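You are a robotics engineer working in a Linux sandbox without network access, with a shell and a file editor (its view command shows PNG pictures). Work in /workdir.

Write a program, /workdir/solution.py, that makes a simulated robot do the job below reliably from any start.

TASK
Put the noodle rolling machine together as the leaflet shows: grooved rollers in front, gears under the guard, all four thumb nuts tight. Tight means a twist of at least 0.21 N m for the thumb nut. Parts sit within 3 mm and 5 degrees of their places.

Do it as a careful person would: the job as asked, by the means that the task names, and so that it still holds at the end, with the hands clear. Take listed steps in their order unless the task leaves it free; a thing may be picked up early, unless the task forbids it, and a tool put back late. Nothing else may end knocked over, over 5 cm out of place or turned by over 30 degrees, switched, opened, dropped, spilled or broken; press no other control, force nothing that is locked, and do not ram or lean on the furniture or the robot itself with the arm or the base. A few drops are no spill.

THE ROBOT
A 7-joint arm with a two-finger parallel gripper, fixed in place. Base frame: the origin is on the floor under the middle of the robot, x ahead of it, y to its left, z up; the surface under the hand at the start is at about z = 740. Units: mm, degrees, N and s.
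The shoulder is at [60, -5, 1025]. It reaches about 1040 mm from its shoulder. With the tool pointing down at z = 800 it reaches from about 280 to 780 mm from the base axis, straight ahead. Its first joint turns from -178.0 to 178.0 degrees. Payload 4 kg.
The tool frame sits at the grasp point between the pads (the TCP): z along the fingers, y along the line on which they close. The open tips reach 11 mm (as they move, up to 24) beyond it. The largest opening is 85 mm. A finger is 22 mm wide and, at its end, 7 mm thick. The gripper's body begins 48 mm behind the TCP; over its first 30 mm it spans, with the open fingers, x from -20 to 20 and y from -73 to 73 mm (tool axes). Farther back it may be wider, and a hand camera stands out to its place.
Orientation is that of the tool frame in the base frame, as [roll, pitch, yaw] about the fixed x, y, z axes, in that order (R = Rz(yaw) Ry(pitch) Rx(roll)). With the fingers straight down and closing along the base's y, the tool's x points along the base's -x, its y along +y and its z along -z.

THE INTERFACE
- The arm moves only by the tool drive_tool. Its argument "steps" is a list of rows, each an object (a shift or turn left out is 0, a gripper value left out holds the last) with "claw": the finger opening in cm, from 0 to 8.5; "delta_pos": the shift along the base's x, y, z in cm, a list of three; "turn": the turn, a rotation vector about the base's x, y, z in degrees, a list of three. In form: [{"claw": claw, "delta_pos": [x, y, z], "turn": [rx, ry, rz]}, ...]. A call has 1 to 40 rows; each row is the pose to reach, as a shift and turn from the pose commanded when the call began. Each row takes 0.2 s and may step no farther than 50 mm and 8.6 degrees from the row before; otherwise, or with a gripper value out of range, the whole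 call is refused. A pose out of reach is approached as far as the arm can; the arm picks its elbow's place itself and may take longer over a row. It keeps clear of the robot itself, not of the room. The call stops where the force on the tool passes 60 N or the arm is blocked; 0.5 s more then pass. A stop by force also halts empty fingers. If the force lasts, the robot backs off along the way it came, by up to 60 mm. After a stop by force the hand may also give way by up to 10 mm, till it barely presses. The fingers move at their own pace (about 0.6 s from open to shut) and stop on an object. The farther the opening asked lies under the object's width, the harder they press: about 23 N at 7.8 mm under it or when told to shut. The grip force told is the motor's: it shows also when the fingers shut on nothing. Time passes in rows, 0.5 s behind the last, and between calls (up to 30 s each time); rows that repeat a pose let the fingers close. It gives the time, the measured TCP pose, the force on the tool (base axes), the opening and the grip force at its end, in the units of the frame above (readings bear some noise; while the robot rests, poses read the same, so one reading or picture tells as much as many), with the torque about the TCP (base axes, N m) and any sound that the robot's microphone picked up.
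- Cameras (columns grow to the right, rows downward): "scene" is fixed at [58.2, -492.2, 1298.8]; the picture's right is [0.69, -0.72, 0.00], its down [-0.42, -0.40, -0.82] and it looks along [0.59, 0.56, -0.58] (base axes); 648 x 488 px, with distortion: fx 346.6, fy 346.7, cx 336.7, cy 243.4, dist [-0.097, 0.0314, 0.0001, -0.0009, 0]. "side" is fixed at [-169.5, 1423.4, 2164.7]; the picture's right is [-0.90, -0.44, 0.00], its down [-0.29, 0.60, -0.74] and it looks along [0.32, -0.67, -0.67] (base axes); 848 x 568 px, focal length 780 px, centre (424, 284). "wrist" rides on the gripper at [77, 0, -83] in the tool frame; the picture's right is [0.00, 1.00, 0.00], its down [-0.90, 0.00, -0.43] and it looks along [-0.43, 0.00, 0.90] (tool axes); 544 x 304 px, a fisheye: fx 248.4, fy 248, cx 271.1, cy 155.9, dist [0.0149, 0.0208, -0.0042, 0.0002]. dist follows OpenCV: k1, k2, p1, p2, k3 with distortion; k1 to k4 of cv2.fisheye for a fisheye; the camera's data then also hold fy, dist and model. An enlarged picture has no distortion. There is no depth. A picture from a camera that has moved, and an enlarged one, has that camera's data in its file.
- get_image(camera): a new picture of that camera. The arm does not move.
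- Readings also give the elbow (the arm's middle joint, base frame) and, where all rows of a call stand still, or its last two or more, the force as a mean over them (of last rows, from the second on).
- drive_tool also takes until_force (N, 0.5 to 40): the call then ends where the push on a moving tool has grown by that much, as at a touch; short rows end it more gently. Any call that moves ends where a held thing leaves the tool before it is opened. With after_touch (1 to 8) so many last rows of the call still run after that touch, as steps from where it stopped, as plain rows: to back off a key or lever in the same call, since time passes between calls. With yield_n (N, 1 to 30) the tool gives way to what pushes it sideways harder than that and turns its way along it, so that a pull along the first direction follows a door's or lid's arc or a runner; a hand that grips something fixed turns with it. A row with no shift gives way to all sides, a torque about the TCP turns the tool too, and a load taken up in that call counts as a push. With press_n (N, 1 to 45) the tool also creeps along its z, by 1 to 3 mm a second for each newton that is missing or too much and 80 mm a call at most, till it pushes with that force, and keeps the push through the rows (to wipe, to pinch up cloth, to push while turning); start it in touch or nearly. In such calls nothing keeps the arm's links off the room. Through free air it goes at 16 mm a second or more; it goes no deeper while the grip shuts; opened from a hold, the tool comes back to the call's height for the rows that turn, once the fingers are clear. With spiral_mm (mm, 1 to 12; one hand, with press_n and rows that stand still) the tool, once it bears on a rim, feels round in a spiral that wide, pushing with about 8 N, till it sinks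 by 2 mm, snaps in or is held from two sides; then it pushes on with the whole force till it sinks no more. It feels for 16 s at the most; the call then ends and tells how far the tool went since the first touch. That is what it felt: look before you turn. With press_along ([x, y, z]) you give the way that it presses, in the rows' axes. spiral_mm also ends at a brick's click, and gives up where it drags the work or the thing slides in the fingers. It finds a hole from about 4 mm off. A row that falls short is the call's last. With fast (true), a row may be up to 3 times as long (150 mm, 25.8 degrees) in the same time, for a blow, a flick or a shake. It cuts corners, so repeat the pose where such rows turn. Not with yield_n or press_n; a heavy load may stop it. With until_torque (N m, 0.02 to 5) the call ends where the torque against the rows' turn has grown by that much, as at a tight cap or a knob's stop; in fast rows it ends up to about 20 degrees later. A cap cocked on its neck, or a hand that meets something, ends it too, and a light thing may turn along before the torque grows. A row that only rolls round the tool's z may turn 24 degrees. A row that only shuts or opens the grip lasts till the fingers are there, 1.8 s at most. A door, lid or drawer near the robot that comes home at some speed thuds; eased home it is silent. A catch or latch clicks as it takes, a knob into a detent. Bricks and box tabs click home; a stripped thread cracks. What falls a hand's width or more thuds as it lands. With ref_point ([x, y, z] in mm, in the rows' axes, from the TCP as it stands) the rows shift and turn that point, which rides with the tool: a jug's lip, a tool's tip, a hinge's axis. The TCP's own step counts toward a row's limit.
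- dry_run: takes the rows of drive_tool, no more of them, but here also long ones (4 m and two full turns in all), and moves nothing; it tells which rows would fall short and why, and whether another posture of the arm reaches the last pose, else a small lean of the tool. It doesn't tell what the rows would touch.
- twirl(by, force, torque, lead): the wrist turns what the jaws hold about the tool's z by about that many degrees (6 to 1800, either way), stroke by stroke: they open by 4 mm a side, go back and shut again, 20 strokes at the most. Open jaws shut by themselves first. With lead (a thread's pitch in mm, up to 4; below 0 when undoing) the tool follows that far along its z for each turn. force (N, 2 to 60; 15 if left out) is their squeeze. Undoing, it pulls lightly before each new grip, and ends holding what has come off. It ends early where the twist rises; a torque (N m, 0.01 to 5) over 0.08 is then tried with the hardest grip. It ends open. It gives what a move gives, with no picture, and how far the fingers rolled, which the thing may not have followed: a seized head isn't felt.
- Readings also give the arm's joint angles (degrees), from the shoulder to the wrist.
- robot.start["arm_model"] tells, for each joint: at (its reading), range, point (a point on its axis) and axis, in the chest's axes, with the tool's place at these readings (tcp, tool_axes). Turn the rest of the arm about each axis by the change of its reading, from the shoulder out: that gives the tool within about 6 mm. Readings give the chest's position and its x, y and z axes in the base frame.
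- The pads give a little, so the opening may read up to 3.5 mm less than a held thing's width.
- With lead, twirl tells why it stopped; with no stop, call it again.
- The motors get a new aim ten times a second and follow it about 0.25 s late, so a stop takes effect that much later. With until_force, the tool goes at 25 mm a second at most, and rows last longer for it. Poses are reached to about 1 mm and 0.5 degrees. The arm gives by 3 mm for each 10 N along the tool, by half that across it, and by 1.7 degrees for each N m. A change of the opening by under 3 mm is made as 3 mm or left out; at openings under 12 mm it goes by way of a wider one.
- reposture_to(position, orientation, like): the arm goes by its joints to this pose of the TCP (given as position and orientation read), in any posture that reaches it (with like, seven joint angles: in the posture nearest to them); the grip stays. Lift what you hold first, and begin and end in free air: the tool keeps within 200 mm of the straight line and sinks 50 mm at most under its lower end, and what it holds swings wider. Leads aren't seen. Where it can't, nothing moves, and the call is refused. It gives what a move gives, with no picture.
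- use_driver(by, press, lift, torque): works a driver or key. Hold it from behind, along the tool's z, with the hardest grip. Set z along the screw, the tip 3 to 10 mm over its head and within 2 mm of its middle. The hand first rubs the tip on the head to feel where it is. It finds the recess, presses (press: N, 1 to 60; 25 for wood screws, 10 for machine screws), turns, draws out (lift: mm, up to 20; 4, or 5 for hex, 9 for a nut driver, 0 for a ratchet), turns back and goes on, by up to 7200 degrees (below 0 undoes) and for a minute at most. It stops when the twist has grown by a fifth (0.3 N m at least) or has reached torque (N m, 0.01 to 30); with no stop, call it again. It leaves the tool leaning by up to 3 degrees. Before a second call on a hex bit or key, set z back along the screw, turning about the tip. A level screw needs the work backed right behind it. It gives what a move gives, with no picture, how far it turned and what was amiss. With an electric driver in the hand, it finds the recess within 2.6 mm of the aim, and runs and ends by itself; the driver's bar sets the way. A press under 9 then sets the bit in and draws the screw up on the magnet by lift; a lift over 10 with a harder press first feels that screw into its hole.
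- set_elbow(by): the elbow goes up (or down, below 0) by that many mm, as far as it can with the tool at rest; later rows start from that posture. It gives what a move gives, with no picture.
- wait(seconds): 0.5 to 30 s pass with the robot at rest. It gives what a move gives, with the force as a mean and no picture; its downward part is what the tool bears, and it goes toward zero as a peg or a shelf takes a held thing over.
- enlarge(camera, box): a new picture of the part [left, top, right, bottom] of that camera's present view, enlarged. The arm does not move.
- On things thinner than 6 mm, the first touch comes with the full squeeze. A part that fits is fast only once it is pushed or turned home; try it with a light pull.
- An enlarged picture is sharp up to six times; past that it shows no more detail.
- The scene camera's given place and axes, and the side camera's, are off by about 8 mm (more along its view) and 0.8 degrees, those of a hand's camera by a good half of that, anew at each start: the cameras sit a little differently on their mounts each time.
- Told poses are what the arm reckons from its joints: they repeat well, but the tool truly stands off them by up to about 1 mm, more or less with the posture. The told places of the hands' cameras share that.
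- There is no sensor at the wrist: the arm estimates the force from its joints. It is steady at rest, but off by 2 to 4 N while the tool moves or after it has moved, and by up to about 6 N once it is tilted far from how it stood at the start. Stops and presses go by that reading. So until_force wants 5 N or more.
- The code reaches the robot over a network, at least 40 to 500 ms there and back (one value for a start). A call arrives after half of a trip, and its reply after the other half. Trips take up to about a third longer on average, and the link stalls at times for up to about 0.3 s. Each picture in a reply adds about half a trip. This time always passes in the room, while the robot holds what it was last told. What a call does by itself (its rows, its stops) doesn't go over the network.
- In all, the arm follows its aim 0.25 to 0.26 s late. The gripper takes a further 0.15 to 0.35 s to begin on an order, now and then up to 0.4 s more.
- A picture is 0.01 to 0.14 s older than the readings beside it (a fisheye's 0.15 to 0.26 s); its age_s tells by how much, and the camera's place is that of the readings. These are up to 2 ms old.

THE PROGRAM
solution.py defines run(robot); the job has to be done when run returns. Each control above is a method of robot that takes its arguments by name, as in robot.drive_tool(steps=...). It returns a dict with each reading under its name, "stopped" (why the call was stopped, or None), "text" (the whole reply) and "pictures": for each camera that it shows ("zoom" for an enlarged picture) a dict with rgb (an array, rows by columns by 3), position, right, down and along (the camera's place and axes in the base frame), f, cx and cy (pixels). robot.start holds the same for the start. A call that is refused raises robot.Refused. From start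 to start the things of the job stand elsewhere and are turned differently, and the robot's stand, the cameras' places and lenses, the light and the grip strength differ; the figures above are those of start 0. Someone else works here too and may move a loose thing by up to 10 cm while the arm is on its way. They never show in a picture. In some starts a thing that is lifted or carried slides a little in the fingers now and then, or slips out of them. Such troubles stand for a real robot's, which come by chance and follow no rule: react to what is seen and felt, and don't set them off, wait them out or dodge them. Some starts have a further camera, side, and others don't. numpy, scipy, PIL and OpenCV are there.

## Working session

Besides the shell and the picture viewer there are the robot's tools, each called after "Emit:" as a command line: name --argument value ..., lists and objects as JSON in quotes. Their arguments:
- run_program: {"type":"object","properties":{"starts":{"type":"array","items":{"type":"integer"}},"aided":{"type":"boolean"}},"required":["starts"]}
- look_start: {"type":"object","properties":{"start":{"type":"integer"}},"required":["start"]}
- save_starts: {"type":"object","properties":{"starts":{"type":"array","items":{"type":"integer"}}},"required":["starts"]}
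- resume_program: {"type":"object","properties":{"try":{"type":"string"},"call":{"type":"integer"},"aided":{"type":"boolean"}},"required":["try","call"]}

Start 0 reads:
time_s: 0.0
position: [479.2, 154.4, 1129.3]
orientation: [180.0, 0.1, 180.0]
force: [0.0, 0.0, 0.0]
torque: [0.0, 0.0, 0.0]
gripper_width: 85.2
gripper_force: 0.1
joint angles: [-2.8, 22.1, -37.0, 68.0, 13.1, 93.8, 148.8]
elbow: [214.0, -14.1, 1416.3]
chest position: [-0.1, 0.1, 1024.8]
chest axes: [[1.0, 0.0004, 0.0], [-0.0004, 1.0, 0.0], [0.0, 0.0, 1.0]]
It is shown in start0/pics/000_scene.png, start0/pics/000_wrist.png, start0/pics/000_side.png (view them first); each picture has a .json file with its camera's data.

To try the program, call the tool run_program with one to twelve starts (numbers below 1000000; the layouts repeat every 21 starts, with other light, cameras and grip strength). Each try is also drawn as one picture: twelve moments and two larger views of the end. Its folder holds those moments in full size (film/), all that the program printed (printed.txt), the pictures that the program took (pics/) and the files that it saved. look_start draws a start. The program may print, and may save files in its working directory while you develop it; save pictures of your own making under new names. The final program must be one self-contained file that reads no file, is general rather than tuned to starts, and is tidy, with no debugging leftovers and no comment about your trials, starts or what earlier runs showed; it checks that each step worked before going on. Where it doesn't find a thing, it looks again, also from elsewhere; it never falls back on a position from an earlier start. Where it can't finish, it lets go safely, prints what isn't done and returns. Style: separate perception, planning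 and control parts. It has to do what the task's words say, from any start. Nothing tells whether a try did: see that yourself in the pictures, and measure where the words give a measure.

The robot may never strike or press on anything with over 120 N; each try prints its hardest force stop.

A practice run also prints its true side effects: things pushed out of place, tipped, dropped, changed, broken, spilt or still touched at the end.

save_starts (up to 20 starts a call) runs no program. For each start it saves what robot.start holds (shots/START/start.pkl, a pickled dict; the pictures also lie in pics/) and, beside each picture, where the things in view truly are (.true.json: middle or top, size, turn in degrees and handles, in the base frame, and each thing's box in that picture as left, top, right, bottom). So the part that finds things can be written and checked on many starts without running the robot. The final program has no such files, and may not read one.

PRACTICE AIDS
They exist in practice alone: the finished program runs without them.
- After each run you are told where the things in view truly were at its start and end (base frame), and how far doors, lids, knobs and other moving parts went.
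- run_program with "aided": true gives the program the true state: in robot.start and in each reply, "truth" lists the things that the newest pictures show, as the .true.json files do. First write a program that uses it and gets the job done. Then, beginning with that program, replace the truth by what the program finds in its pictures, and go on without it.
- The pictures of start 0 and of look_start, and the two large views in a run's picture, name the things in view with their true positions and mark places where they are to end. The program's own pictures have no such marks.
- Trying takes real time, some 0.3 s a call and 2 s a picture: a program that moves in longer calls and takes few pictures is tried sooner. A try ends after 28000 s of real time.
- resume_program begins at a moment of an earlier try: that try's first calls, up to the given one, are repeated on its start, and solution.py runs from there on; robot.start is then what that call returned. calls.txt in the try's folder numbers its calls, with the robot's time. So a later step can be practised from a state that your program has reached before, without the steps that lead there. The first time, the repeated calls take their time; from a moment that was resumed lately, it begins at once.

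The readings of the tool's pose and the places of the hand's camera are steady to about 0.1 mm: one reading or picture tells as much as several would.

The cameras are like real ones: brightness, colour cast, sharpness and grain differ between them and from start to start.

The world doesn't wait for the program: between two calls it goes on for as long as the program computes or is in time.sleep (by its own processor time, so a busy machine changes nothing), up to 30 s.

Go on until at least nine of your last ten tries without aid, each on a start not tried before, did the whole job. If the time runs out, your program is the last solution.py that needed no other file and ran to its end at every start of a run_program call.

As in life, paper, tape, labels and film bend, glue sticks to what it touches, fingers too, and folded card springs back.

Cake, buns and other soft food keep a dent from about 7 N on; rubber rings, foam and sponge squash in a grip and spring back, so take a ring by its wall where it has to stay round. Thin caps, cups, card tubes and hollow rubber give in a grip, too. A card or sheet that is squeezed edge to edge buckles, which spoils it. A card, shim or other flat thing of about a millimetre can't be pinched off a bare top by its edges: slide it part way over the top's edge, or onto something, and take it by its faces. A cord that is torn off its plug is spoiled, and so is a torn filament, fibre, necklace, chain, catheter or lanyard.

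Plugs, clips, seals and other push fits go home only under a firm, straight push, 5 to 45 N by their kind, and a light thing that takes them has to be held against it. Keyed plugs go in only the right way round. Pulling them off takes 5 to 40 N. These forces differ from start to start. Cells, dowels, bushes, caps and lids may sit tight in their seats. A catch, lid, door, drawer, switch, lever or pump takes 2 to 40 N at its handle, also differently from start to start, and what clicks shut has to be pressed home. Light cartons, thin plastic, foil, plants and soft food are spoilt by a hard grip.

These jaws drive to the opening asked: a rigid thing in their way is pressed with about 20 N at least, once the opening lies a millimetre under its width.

```bash
cd /workdir; ls -laR . | head -50; cat start0/pics/*.json; nproc; free -g; python3 -c "import cv2, scipy, numpy; print(cv2.__version__, scipy.__version__, numpy.__version__)"; pip list 2>/dev/null
```

```text
.:
total 16
drwxr-xr-x  4 agent agent 4096 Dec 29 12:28 .
drwxr-xr-x 22 root  root  4096 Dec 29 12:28 ..
drwxr-xr-x  2 agent agent 4096 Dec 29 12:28 pics
drwxr-xr-x  3 agent agent 4096 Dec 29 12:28 start0

./pics:
total 8
drwxr-xr-x 2 agent agent 4096 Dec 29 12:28 .
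drwxr-xr-x 4 agent agent 4096 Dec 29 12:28 ..

./start0:
total 12
drwxr-xr-x 3 agent agent 4096 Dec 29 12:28 .
drwxr-xr-x 4 agent agent 4096 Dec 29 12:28 ..
drwxr-xr-x 2 agent agent 4096 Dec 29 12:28 pics

./start0/pics:
total 1392
drwxr-xr-x 2 agent agent   4096 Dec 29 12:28 .
drwxr-xr-x 3 agent agent   4096 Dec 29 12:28 ..
-rw-r--r-- 1 agent agent    274 Jan  1  1970 000_scene.json
-rw-r--r-- 1 agent agent 415557 Jan  1  1970 000_scene.png
-rw-r--r-- 1 agent agent    198 Jan  1  1970 000_side.json
-rw-r--r-- 1 agent agent 729760 Jan  1  1970 000_side.png
-rw-r--r-- 1 agent agent    268 Jan  1  1970 000_wrist.json
-rw-r--r-- 1 agent agent 250560 Jan  1  1970 000_wrist.png
{"position": [58.2, -492.2, 1298.8], "right": [0.6914, -0.7224, 0.0], "down": [-0.4181, -0.4002, -0.8155], "along": [0.5891, 0.5639, -0.5788], "f": 346.6, "cx": 336.7, "cy": 243.4, "fy": 346.7, "dist": [-0.097, 0.0314, 0.0001, -0.0009, 0], "model": "radial", "age_s": 0.099}{"position": [-169.5, 1423.4, 2164.7], "right": [-0.9004, -0.4351, 0.0], "down": [-0.2903, 0.6008, -0.7448], "along": [0.324, -0.6706, -0.6673], "f": 780.3, "cx": 424.0, "cy": 284.0, "age_s": 0.094}{"position": [402.9, 154.8, 1212.0], "right": [-0.0002, 1.0, 0.001], "down": [0.9024, -0.0002, 0.4307], "along": [0.4307, 0.001, -0.9024], "f": 248.4, "cx": 271.1, "cy": 155.9, "fy": 248.0, "dist": [0.0149, 0.0208, -0.0042, 0.0002], "model": "fisheye", "age_s": 0.206}2
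               total        used        free      shared  buff/cache   available
Mem:               3           0           3           0           0           3
Swap:              0           0           0
4.12.0 1.16.1 2.3.5
```

View /workdir/start0/pics/000_scene.png

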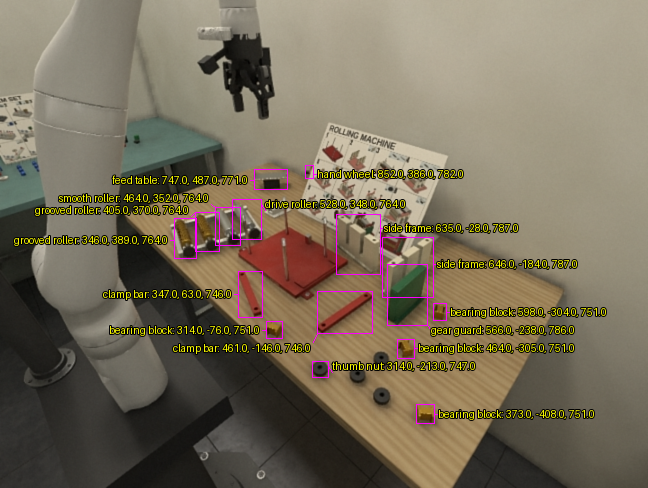

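View /workdir/start0/pics/000_wrist.png

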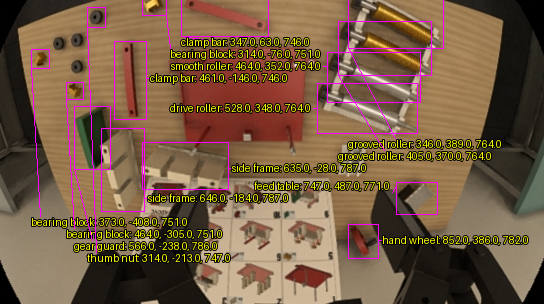

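View /workdir/start0/pics/000_side.png

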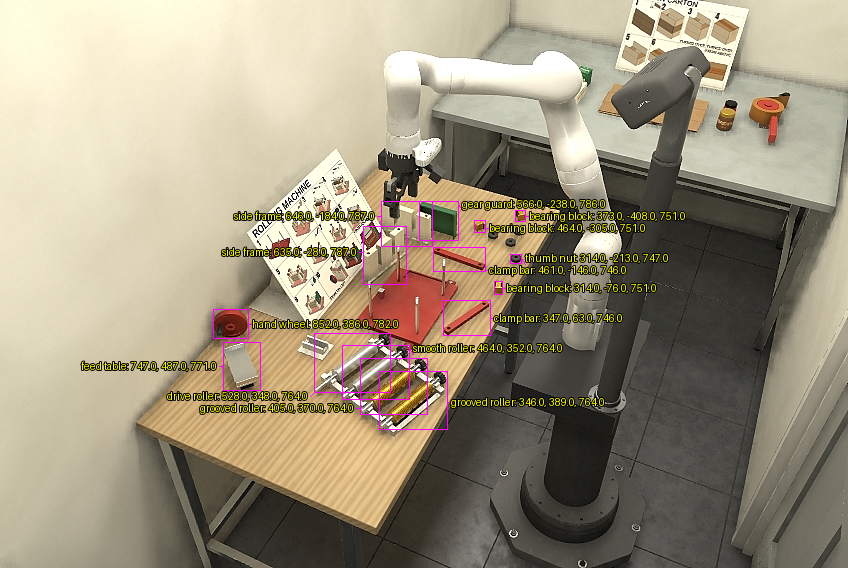

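Emit:
save_starts --starts '[0,1,2,3,4,5,6,7,8,9,10,11,12,13,14,15,16,17,18,19]'

```text
shots/0: start.pkl, pics/000_scene.true.json, pics/000_wrist.true.json, pics/000_side.true.json
shots/1: start.pkl, pics/000_scene.true.json, pics/000_wrist.true.json, pics/000_side.true.json
shots/2: start.pkl, pics/000_scene.true.json, pics/000_wrist.true.json, pics/000_side.true.json
shots/3: start.pkl, pics/000_scene.true.json, pics/000_wrist.true.json, pics/000_side.true.json
shots/4: start.pkl, pics/000_scene.true.json, pics/000_wrist.true.json, pics/000_side.true.json
shots/5: start.pkl, pics/000_scene.true.json, pics/000_wrist.true.json, pics/000_side.true.json
shots/6: start.pkl, pics/000_scene.true.json, pics/000_wrist.true.json, pics/000_side.true.json
shots/7: start.pkl, pics/000_scene.true.json, pics/000_wrist.true.json, pics/000_side.true.json
shots/8: start.pkl, pics/000_scene.true.json, pics/000_wrist.true.json, pics/000_side.true.json
shots/9: start.pkl, pics/000_scene.true.json, pics/000_wrist.true.json, pics/000_side.true.json
shots/10: start.pkl, pics/000_scene.true.json, pics/000_wrist.true.json, pics/000_side.true.json
shots/11: start.pkl, pics/000_scene.true.json, pics/000_wrist.true.json, pics/000_side.true.json
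shots/12: start.pkl, pics/000_scene.true.json, pics/000_wrist.true.json, pics/000_side.true.json
shots/13: start.pkl, pics/000_scene.true.json, pics/000_wrist.true.json, pics/000_side.true.json
shots/14: start.pkl, pics/000_scene.true.json, pics/000_wrist.true.json, pics/000_side.true.json
shots/15: start.pkl, pics/000_scene.true.json, pics/000_wrist.true.json, pics/000_side.true.json
shots/16: start.pkl, pics/000_scene.true.json, pics/000_wrist.true.json, pics/000_side.true.json
shots/17: start.pkl, pics/000_scene.true.json, pics/000_wrist.true.json, pics/000_side.true.json
shots/18: start.pkl, pics/000_scene.true.json, pics/000_wrist.true.json, pics/000_side.true.json
shots/19: start.pkl, pics/000_scene.true.json, pics/000_wrist.true.json, pics/000_side.true.json
```

Emit:
look_start --start 1

```text
time_s: 0.0
position: [259.4, -273.2, 1115.1]
orientation: [180.0, 0.0, 180.0]
force: [0.0, 0.0, 0.0]
torque: [0.0, 0.0, 0.0]
gripper_width: 85.2
gripper_force: 0.1
joint angles: [-54.0, 3.3, 0.2, 90.4, 0.0, 86.3, -125.8]
elbow: [70.2, -23.0, 1445.1]
chest position: [-0.1, -0.1, 1024.9]
chest axes: [[1.0, 0.0, 0.0], [0.0, 1.0, 0.0], [0.0, 0.0, 1.0]]
pictures: runs/002_start1/pics/000_scene.png, runs/002_start1/pics/000_wrist.png, runs/002_start1/pics/000_side.png
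```

```bash
cd /workdir; ls shots/0 shots/0/pics; cat shots/0/pics/000_side.true.json; echo; python3 -c "
import pickle
s=pickle.load(open('shots/0/start.pkl','rb'))
for k,v in s.items():
    if k=='pictures':
        for c,p in v.items(): print(c,{a:(b if a!='rgb' else b.shape) for a,b in p.items()})
    else: print(k,v)
"
```

```text
shots/0:
pics
start.pkl

shots/0/pics:
000_scene.json
000_scene.png
000_scene.true.json
000_side.json
000_side.png
000_side.true.json
000_wrist.json
000_wrist.png
000_wrist.true.json
{"time_s": 0.0, "things": [{"name": "side frame", "centre": [635.0, -28.0, 787.0], "size": [30.0, 156.0, 94.0], "yaw": -11.0, "tilt": 0, "foot_top_z": [740.0, 834.0], "box": [363, 226, 406, 284]}, {"name": "clamp bar", "centre": [347.0, 63.0, 746.0], "size": [18.0, 156.0, 12.0], "yaw": -21.0, "tilt": 0, "foot_top_z": [740.0, 752.0], "box": [443, 300, 490, 335]}, {"name": "side frame", "centre": [646.0, -184.0, 787.0], "size": [30.0, 156.0, 94.0], "yaw": 87.0, "tilt": 0, "foot_top_z": [740.0, 834.0], "box": [381, 201, 432, 246]}, {"name": "clamp bar", "centre": [461.0, -146.0, 746.0], "size": [18.0, 156.0, 12.0], "yaw": 86.0, "tilt": 0, "foot_top_z": [740.0, 752.0], "box": [433, 247, 485, 271]}, {"name": "grooved roller", "centre": [346.0, 389.0, 764.0], "size": [202.0, 32.0, 32.0], "yaw": -107.0, "tilt": 9, "foot_top_z": [746.0, 782.0], "box": [379, 371, 447, 429]}, {"name": "grooved roller", "centre": [405.0, 370.0, 764.0], "size": [202.0, 32.0, 32.0], "yaw": -107.0, "tilt": 9, "foot_top_z": [746.0, 782.0], "box": [360, 358, 427, 414]}, {"name": "smooth roller", "centre": [464.0, 352.0, 764.0], "size": [202.0, 32.0, 32.0], "yaw": -107.0, "tilt": 9, "foot_top_z": [746.0, 782.0], "box": [342, 345, 409, 399]}, {"name": "drive roller", "centre": [528.0, 348.0,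 764.0], "size": [233.0, 32.0, 32.0], "yaw": -107.0, "tilt": 9, "foot_top_z": [746.0, 782.0], "box": [314, 333, 390, 392]}, {"name": "bearing block", "centre": [373.0, -408.0, 751.0], "size": [25.0, 22.0, 22.0], "yaw": 129.0, "tilt": 0, "foot_top_z": [740.0, 762.0], "box": [515, 210, 525, 221]}, {"name": "bearing block", "centre": [464.0, -305.0, 751.0], "size": [25.0, 22.0, 22.0], "yaw": -123.0, "tilt": 0, "foot_top_z": [740.0, 762.0], "box": [474, 220, 485, 232]}, {"name": "bearing block", "centre": [314.0, -76.0, 751.0], "size": [25.0, 22.0, 22.0], "yaw": -69.0, "tilt": 0, "foot_top_z": [740.0, 762.0], "box": [494, 281, 502, 294]}, {"name": "bearing block", "centre": [598.0, -304.0, 751.0], "size": [25.0, 22.0, 22.0], "yaw": -157.0, "tilt": 0, "foot_top_z": [740.0, 762.0]}, {"name": "gear guard", "centre": [566.0, -238.0, 786.0], "size": [28.0, 112.0, 92.0], "yaw": -90.0, "tilt": 0, "foot_top_z": [740.0, 832.0], "box": [419, 201, 458, 240]}, {"name": "feed table", "centre": [747.0, 487.0, 771.0], "size": [120.0, 53.0, 62.0], "yaw": -39.0, "tilt": 0, "foot_top_z": [740.0, 802.0], "box": [223, 342, 260, 390]}, {"name": "hand wheel", "centre": [852.0, 386.0, 782.0], "size": [50.0, 84.0, 84.0], "yaw": -55.0, "tilt": 83, "foot_top_z": [735.0, 829.0], "box": [213, 309, 248, 338]}, {"name": "thumb nut", "centre": [314.0, -213.0, 747.0], "size": [29.0, 29.0, 15.0], "yaw": -48.0, "tilt": 0, "foot_top_z": [740.0, 755.0], "box": [510, 254, 521, 263]}]}
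stopped None
text time_s: 0.0
position: [479.2, 154.4, 1129.3]
orientation: [180.0, 0.1, 180.0]
force: [0.0, 0.0, 0.0]
torque: [0.0, 0.0, 0.0]
gripper_width: 85.2
gripper_force: 0.1
joint angles: [-2.8, 22.1, -37.0, 68.0, 13.1, 93.8, 148.8]
elbow: [214.0, -14.1, 1416.3]
chest position: [-0.1, 0.1, 1024.8]
chest axes: [[1.0, 0.0004, 0.0], [-0.0004, 1.0, 0.0], [0.0, 0.0, 1.0]]
time_s 0.0
position [479.2, 154.4, 1129.3]
orientation [180.0, 0.1, 180.0]
force [0.0, 0.0, 0.0]
torque [0.0, 0.0, 0.0]
gripper_width 85.2
gripper_force 0.1
joint angles [-2.8, 22.1, -37.0, 68.0, 13.1, 93.8, 148.8]
elbow [214.0, -14.1, 1416.3]
chest position [-0.1, 0.1, 1024.8]
chest axes [[1.0, 0.0004, 0.0], [-0.0004, 1.0, 0.0], [0.0, 0.0, 1.0]]
scene {'position': array([  58.2, -492.2, 1298.8]), 'right': array([ 0.6914, -0.7224,  0.    ]), 'down': array([-0.4181, -0.4002, -0.8155]), 'along': array([ 0.5891,  0.5639, -0.5788]), 'f': 346.6, 'cx': 336.7, 'cy': 243.4, 'fy': 346.7, 'dist': array([-0.097 ,  0.0314,  0.0001, -0.0009,  0.    ]), 'model': 'radial', 'age_s': 0.099, 'rgb': (488, 648, 3)}
wrist {'position': array([ 402.9,  154.8, 1212. ]), 'right': array([-2.e-04,  1.e+00,  1.e-03]), 'down': array([ 9.024e-01, -2.000e-04,  4.307e-01]), 'along': array([ 0.4307,  0.001 , -0.9024]), 'f': 248.4, 'cx': 271.1, 'cy': 155.9, 'fy': 248.0, 'dist': array([ 0.0149,  0.0208, -0.0042,  0.0002]), 'model': 'fisheye', 'age_s': 0.206, 'rgb': (304, 544, 3)}
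side {'position': array([-169.5, 1423.4, 2164.7]), 'right': array([-0.9004, -0.4351,  0.    ]), 'down': array([-0.2903,  0.6008, -0.7448]), 'along': array([ 0.324 , -0.6706, -0.6673]), 'f': 780.3, 'cx': 424.0, 'cy': 284.0, 'age_s': 0.094, 'rgb': (568, 848, 3)}
arm_model {'at': [-2.79, 22.13, -37.02, 68.03, 13.14, 93.82, 148.75], 'range': [[-175.0, 175.0], [-126.0, 126.0], [-175.0, 175.0], [2.0, 145.0], [-175.0, 175.0], [-117.0, 117.0], [-175.0, 175.0]], 'point': [[60.0, 0.0, -128.4], [59.7, -5.4, 0.0], [138.6, -15.6, 194.9], [214.4, -14.2, 391.2], [388.9, 98.9, 406.8], [479.2, 153.9, 414.0], [479.2, 154.1, 246.5]], 'axis': [[0.0, 0.0, 1.0], [0.0487, 0.9988, 0.0], [-0.3762, 0.0183, -0.9264], [-0.5183, 0.8246, 0.2268], [-0.853, -0.5175, -0.0677], [-0.5187, 0.855, -0.0001], [-0.001, -0.0006, 1.0]], 'slides': [False, False, False, False, False, False, False], 'tcp': [479.4, 154.2, 104.5], 'tool_axes': [[-1.0, 0.0, -0.001], [0.0, 1.0, 0.0006], [0.001, 0.0006, -1.0]]}
```

View /workdir/runs/002_start1/pics/000_scene.png

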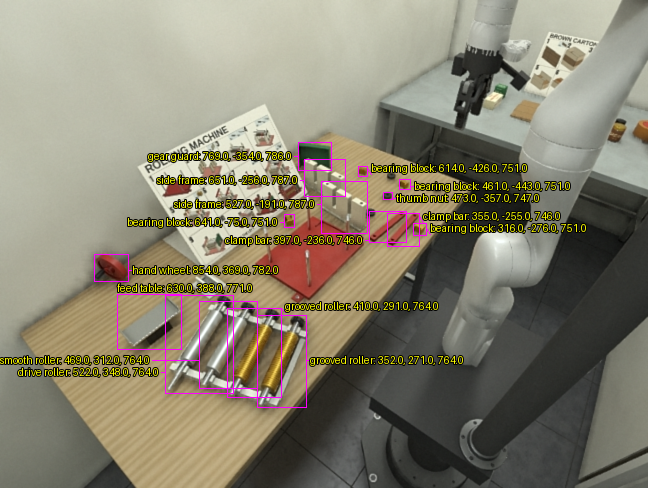

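View /workdir/runs/002_start1/pics/000_side.png

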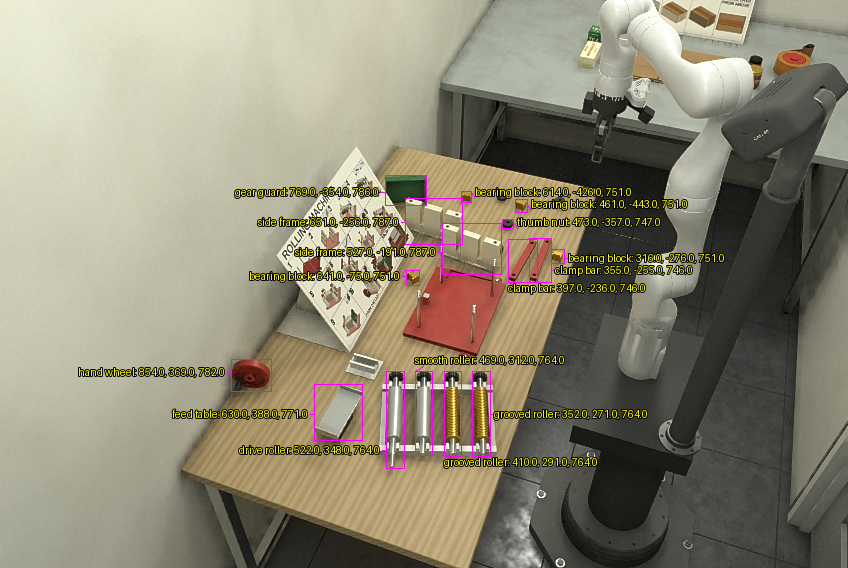

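```bash
mkdir -p /workdir/dev && cd /workdir && cat > dev/base.py <<'EOF'
import numpy as np, cv2, pickle, json, time
from scipy.spatial.transform import Rotation as Rot

def pose_of(r):
    return np.array(r['position'],float), Rot.from_euler('xyz', r['orientation'], degrees=True).as_matrix()
def Rz(a): return Rot.from_euler('z',a,degrees=True).as_matrix()
def Ry(a): return Rot.from_euler('y',a,degrees=True).as_matrix()
def Rx(a): return Rot.from_euler('x',a,degrees=True).as_matrix()
DOWN=np.diag([-1.,1,-1])
class Arm:
    def __init__(s,robot):
        s.r=robot; s.last=robot.start; s.p,s.R=pose_of(robot.start); s.n=0
    def go(s,p,R=None,claw=None,step=40.,**kw):
        p=np.array(p,float); R=s.R if R is None else R
        while True:
            d=p-s.p; rv=Rot.from_matrix(R@s.R.T).as_rotvec(degrees=True)
            n=int(max(1,np.ceil(np.linalg.norm(d)/step),np.ceil(np.linalg.norm(rv)/8.)))
            m=min(n,38)
            rows=[dict(delta_pos=list(d*(i+1)/n/10),turn=list(rv*(i+1)/n)) for i in range(m)]
            if claw is not None:
                for r in rows: r['claw']=claw/10
            s.last=s.r.drive_tool(steps=rows,**kw)
            if s.last['stopped']:
                s.p,s.R=pose_of(s.last); print('STOP',s.last['stopped']); return s.last
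            s.p=s.p+d*m/n; s.R=Rot.from_rotvec(rv*m/n,degrees=True).as_matrix()@s.R
            if m==n: return s.last
    def save(s,name,r):
        pickle.dump(r,open(name+'.pkl','wb'))
EOF
cat dev/base.py > solution.py; cat >> solution.py <<'EOF'
def run(robot):
    a=Arm(robot)
    r=a.go([560,130,1000],Ry(-35)@DOWN)
    print(r['text'], r.keys(), r['pictures'].keys())
    r=robot.get_image(camera='wrist'); print(r['text'])
    for box in ([136,20,408,172],[136,100,408,252]):
        r=robot.enlarge(camera='wrist',box=box); print(r['text'], {k:(v if k!='rgb' else v.shape) for k,v in r['pictures']['zoom'].items()})
    r=robot.enlarge(camera='scene',box=[290,110,460,240]); print(r['text'], {k:(v if k!='rgb' else v.shape) for k,v in r['pictures']['zoom'].items()})
    print(r['truth'])
EOF
```

```text
(no output)
```

Emit:
run_program --starts '[0]' --aided true

```text
start 0: the program ran to its end; ended at 2 s after 5 calls; force stops 0; side effects: none; picture: runs/003_start0/film.png
truly, at the start (base frame, mm): side frame middle [635.0, -28.0, 787.0], turned -11.0 degrees; clamp bar middle [347.0, 63.0, 746.0], turned -21.0 degrees; side frame middle [646.0, -184.0, 787.0], turned 87.0 degrees; clamp bar middle [461.0, -146.0, 746.0], turned 86.0 degrees; grooved roller middle [346.0, 389.0, 764.0], turned -107.0 degrees; grooved roller middle [405.0, 370.0, 764.0], turned -107.0 degrees; smooth roller middle [464.0, 352.0, 764.0], turned -107.0 degrees; drive roller middle [528.0, 348.0, 764.0], turned -107.0 degrees; bearing block middle [373.0, -408.0, 751.0], turned 129.0 degrees; bearing block middle [464.0, -305.0, 751.0], turned -123.0 degrees; bearing block middle [314.0, -76.0, 751.0], turned -69.0 degrees; bearing block middle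 [598.0, -304.0, 751.0], turned -157.0 degrees; gear guard middle [566.0, -238.0, 786.0], turned -90.0 degrees; feed table middle [747.0, 487.0, 771.0], turned -39.0 degrees; hand wheel middle [852.0, 386.0, 782.0], turned -55.0 degrees; thumb nut middle [314.0, -213.0, 747.0], turned -48.0 degrees
truly, at the end (base frame, mm): side frame middle [635.0, -28.0, 787.0], turned -11.0 degrees; clamp bar middle [347.0, 63.0, 746.0], turned -21.0 degrees; side frame middle [646.0, -184.0, 787.0], turned 87.0 degrees; clamp bar middle [461.0, -146.0, 746.0], turned 86.0 degrees; grooved roller middle [346.0, 389.0, 764.0], turned -107.0 degrees; grooved roller middle [405.0, 370.0, 764.0], turned -107.0 degrees; smooth roller middle [464.0, 352.0, 764.0], turned -107.0 degrees; drive roller middle [528.0, 348.0, 764.0], turned -107.0 degrees; bearing block middle [373.0, -408.0, 751.0], turned 129.0 degrees; bearing block middle [464.0, -305.0, 751.0], turned -123.0 degrees; bearing block middle [314.0, -76.0, 751.0], turned -69.0 degrees; bearing block middle [598.0, -304.0, 751.0], turned -157.0 degrees; gear guard middle [566.0, -238.0, 786.0], turned -90.0 degrees; feed table middle [747.0, 487.0, 771.0], turned -39.0 degrees; hand wheel middle [852.0, 386.0, 782.0], turned -55.0 degrees; thumb nut middle [314.0, -213.0, 747.0], turned -48.0 degrees
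8]), 'right': array([ 0.6914, -0.7224,  0.    ]), 'down': array([-0.4181, -0.4002, -0.8155]), 'along': array([ 0.5891,  0.5639, -0.5788]), 'f': 1266.2, 'cx': 179.1, 'cy': 500.1, 'age_s': 0.081, 'rgb': (488, 648, 3)}
[{'name': 'side frame', 'centre': [635.0, -28.0, 787.0], 'size': [30.0, 156.0, 94.0], 'yaw': -11.0, 'tilt': 0, 'foot_top_z': [740.0, 834.0]}, {'name': 'clamp bar', 'centre': [347.0, 63.0, 746.0], 'size': [18.0, 156.0, 12.0], 'yaw': -21.0, 'tilt': 0, 'foot_top_z': [740.0, 752.0]}, {'name': 'side frame', 'centre': [646.0, -184.0, 787.0], 'size': [30.0, 156.0, 94.0], 'yaw': 87.0, 'tilt': 0, 'foot_top_z': [740.0, 834.0]}, {'name': 'clamp bar', 'centre': [461.0, -146.0, 746.0], 'size': [18.0, 156.0, 12.0], 'yaw': 86.0, 'tilt': 0, 'foot_top_z': [740.0, 752.0]}, {'name': 'grooved roller', 'centre': [346.0, 389.0, 764.0], 'size': [202.0, 32.0, 32.0], 'yaw': -107.0, 'tilt': 9, 'foot_top_z': [746.0, 782.0]}, {'name': 'grooved roller', 'centre': [405.0, 370.0, 764.0], 'size': [202.0, 32.0, 32.0], 'yaw': -107.0, 'tilt': 9, 'foot_top_z': [746.0, 782.0]}, {'name': 'smooth roller', 'centre': [464.0, 352.0, 764.0], 'size': [202.0, 32.0, 32.0], 'yaw': -107.0, 'tilt': 9, 'foot_top_z': [746.0, 782.0]}, {'name': 'drive roller', 'centre': [528.0, 348.0, 764.0], 'size': [233.0, 32.0, 32.0], 'yaw': -107.0, 'tilt': 9, 'foot_top_z': [746.0, 782.0]}, {'name': 'bearing block', 'centre': [373.0, -408.0, 751.0], 'size': [25.0, 22.0, 22.0], 'yaw': 129.0, 'tilt': 0, 'foot_top_z': [740.0, 762.0]}, {'name': 'bearing block', 'centre': [464.0, -305.0, 751.0], 'size': [25.0, 22.0, 22.0], 'yaw': -123.0, 'tilt': 0, 'foot_top_z': [740.0, 762.0]}, {'name': 'bearing block', 'centre': [314.0, -76.0, 751.0], 'size': [25.0, 22.0, 22.0], 'yaw': -69.0, 'tilt': 0, 'foot_top_z': [740.0, 762.0]}, {'name': 'bearing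 block', 'centre': [598.0, -304.0, 751.0], 'size': [25.0, 22.0, 22.0], 'yaw': -157.0, 'tilt': 0, 'foot_top_z': [740.0, 762.0]}, {'name': 'gear guard', 'centre': [566.0, -238.0, 786.0], 'size': [28.0, 112.0, 92.0], 'yaw': -90.0, 'tilt': 0, 'foot_top_z': [740.0, 832.0]}, {'name': 'feed table', 'centre': [747.0, 487.0, 771.0], 'size': [120.0, 53.0, 62.0], 'yaw': -39.0, 'tilt': 0, 'foot_top_z': [740.0, 802.0]}, {'name': 'hand wheel', 'centre': [852.0, 386.0, 782.0], 'size': [50.0, 84.0, 84.0], 'yaw': -55.0, 'tilt': 83, 'foot_top_z': [735.0, 829.0]}, {'name': 'thumb nut', 'centre': [314.0, -213.0, 747.0], 'size': [29.0, 29.0, 15.0], 'yaw': -48.0, 'tilt': 0, 'foot_top_z': [740.0, 755.0]}]
```

```bash
cd /workdir; ls -R runs/003_start0; cut -c1-600 runs/003_start0/printed.txt; cat runs/003_start0/calls.txt
```

```text
runs/003_start0:
calls.txt
film
film.png
pics
printed.txt
solution.py

runs/003_start0/film:
00_0s.png
01_0s.png
02_0s.png
03_0s.png
04_0s.png
05_0s.png
06_2s.png
07_2s.png
08_2s.png
09_2s.png
10_2s.png
11_2s.png

runs/003_start0/pics:
000_scene.json
000_scene.png
000_side.json
000_side.png
000_wrist.json
000_wrist.png
002_wrist.json
002_wrist.png
003_zoom.json
003_zoom.png
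004_zoom.json
004_zoom.png
005_zoom.json
005_zoom.png
time_s: 1.7
position: [560.4, 129.9, 1000.2]
orientation: [-179.9, 34.7, -180.0]
force: [-1.3, 0.0, -1.1]
torque: [-0.08, -0.13, 0.0]
gripper_width: 85.2
gripper_force: 0.2
joint angles: [-14.1, 18.1, -45.2, 111.3, 54.0, 34.4, 113.6]
elbow: [181.2, -38.2, 1426.2]
joints allow a turn about the tool's z of: [360.0, -70.0]
chest position: [-0.1, 0.1, 1024.8]
chest axes: [[1.0, 0.0, 0.0], [0.0, 1.0, 0.0], [0.0, 0.0, 1.0]] dict_keys(['stopped', 'text', 'time_s', 'position', 'orientation', 'force', 'torque', 'gripper_width', 'gripper_force', 'joint angles', 'elbow', "joints allow a turn about the tool's z of", 'chest position', 'chest axes', 'truth', 'pictures']) dict_keys([])
taken
1.62 times; it has an f, cx and cy of its own {'position': array([ 450.2,  130.6, 1024. ]), 'right': array([ 4.e-04,  1.e+00, -2.e-04]), 'down': array([0.4969, 0.    , 0.8678]), 'along': array([ 8.678e-01, -4.000e-04, -4.969e-01]), 'f': 402.2, 'cx': 269.6, 'cy': 393.7, 'age_s': 0.185, 'rgb': (544, 544, 3)}
1.71 times; it has an f, cx and cy of its own {'position': array([ 450.2,  130.5, 1023.9]), 'right': array([ 4.e-04,  1.e+00, -2.e-04]), 'down': array([0.4968, 0.    , 0.8679]), 'along': array([ 8.679e-01, -4.000e-04, -4.968e-01]), 'f': 426.0, 'cx': 269.6, 'cy': 229.5, 'age_s': 0.192, 'rgb': (544, 544, 3)}
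3.65 times; it has an f, cx and cy of its own {'position': array([  58.2, -492.2, 1298.8]), 'right': array([ 0.6914, -0.7224,  0.    ]), 'down': array([-0.4181, -0.4002, -0.8155]), 'along': array([ 0.5891,  0.5639, -0.5788]), 'f': 1266.2, 'cx': 179.1, 'cy': 500.1, 'age_s': 0.081, 'rgb': (488, 648, 3)}
[{'name': 'side frame', 'centre': [635.0, -28.0, 787.0], 'size': [30.0, 156.0, 94.0], 'yaw': -11.0, 'tilt': 0, 'foot_top_z': [740.0, 834.0]}, {'name': 'clamp bar', 'centre': [347.0, 63.0, 746.0], 'size': [18.0, 156.0, 12.0], 'yaw': -21.0, 'tilt': 0, 'foot_top_z': [740.0, 752.0]}, {'name': 'side frame', 'centre': [646.0, -184.0, 787.0], 'size': [30.0, 156.0, 94.0], 'yaw': 87.0, 'tilt': 0, 'foot_top_z': [740.0, 834.0]}, {'name': 'clamp bar', 'centre': [461.0, -146.0, 746.0], 'size': [18.0, 156.0, 12.0], 'yaw': 86.0, 'tilt': 0, 'foot_top_z': [740.0, 752.0]}, {'name': 'grooved roller', 'centre': [
1 1.7 s drive_tool
2 1.8 s get_image
3 2.0 s enlarge
4 2.1 s enlarge
5 2.2 s enlarge
```

View /workdir/runs/003_start0/pics/002_wrist.png

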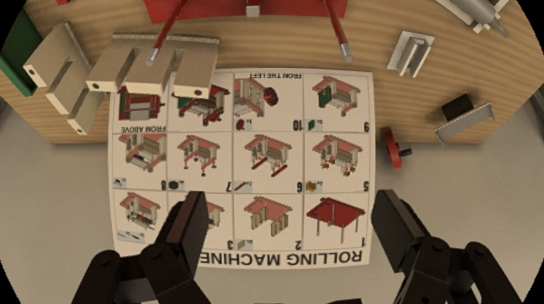

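View /workdir/runs/003_start0/pics/004_zoom.png

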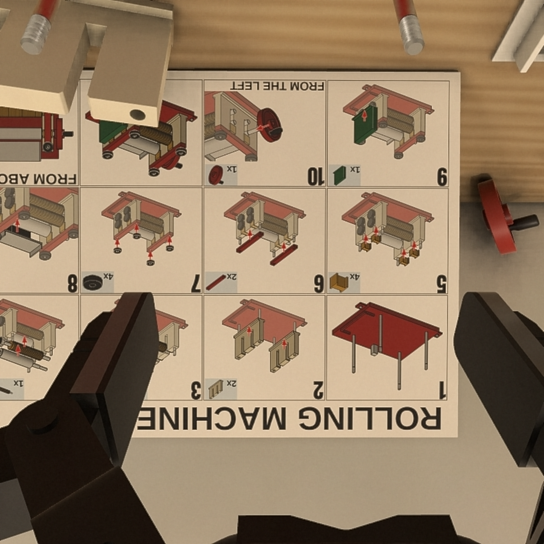

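View /workdir/runs/003_start0/pics/005_zoom.png

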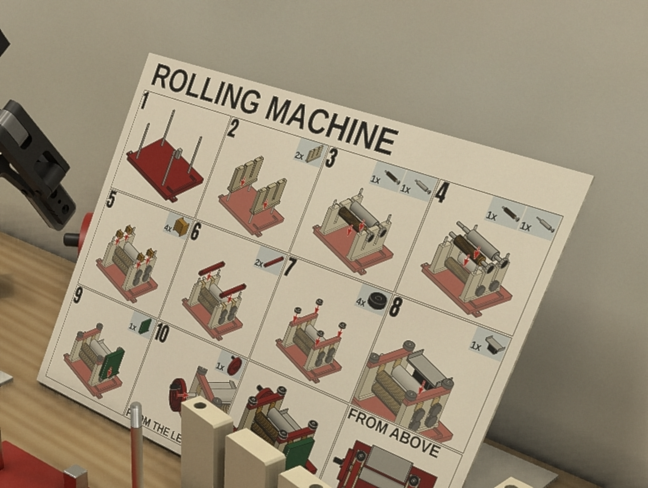

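```bash
cd /workdir && cat dev/base.py > solution.py; cat >> solution.py <<'EOF'
def run(robot):
    a=Arm(robot)
    r=a.go([560,130,1100],DOWN)
    r=a.go([600,130,1060],Ry(-45)@DOWN)
    r=robot.get_image(camera='wrist'); print(r['text'])
    r=a.go([600,130,1000],Ry(-45)@DOWN)
    r=robot.get_image(camera='wrist'); print(r['text'])
    r=a.go([620,130,1020],Ry(-55)@DOWN)
    r=robot.get_image(camera='wrist'); print(r['text'])
EOF
python3 - <<'EOF'
from PIL import Image
import glob
ims=[Image.open(f'/workdir/shots/{i}/pics/000_scene.png') for i in range(20)]
for k in range(2):
    W=Image.new('RGB',(648*3,488*3))
    for j in range(9):
        W.paste(ims[k*9+j+2],((j%3)*648,(j//3)*488))
    W.save(f'/workdir/pics/scenes{k}.png')
EOF
```

```text
(no output)
```

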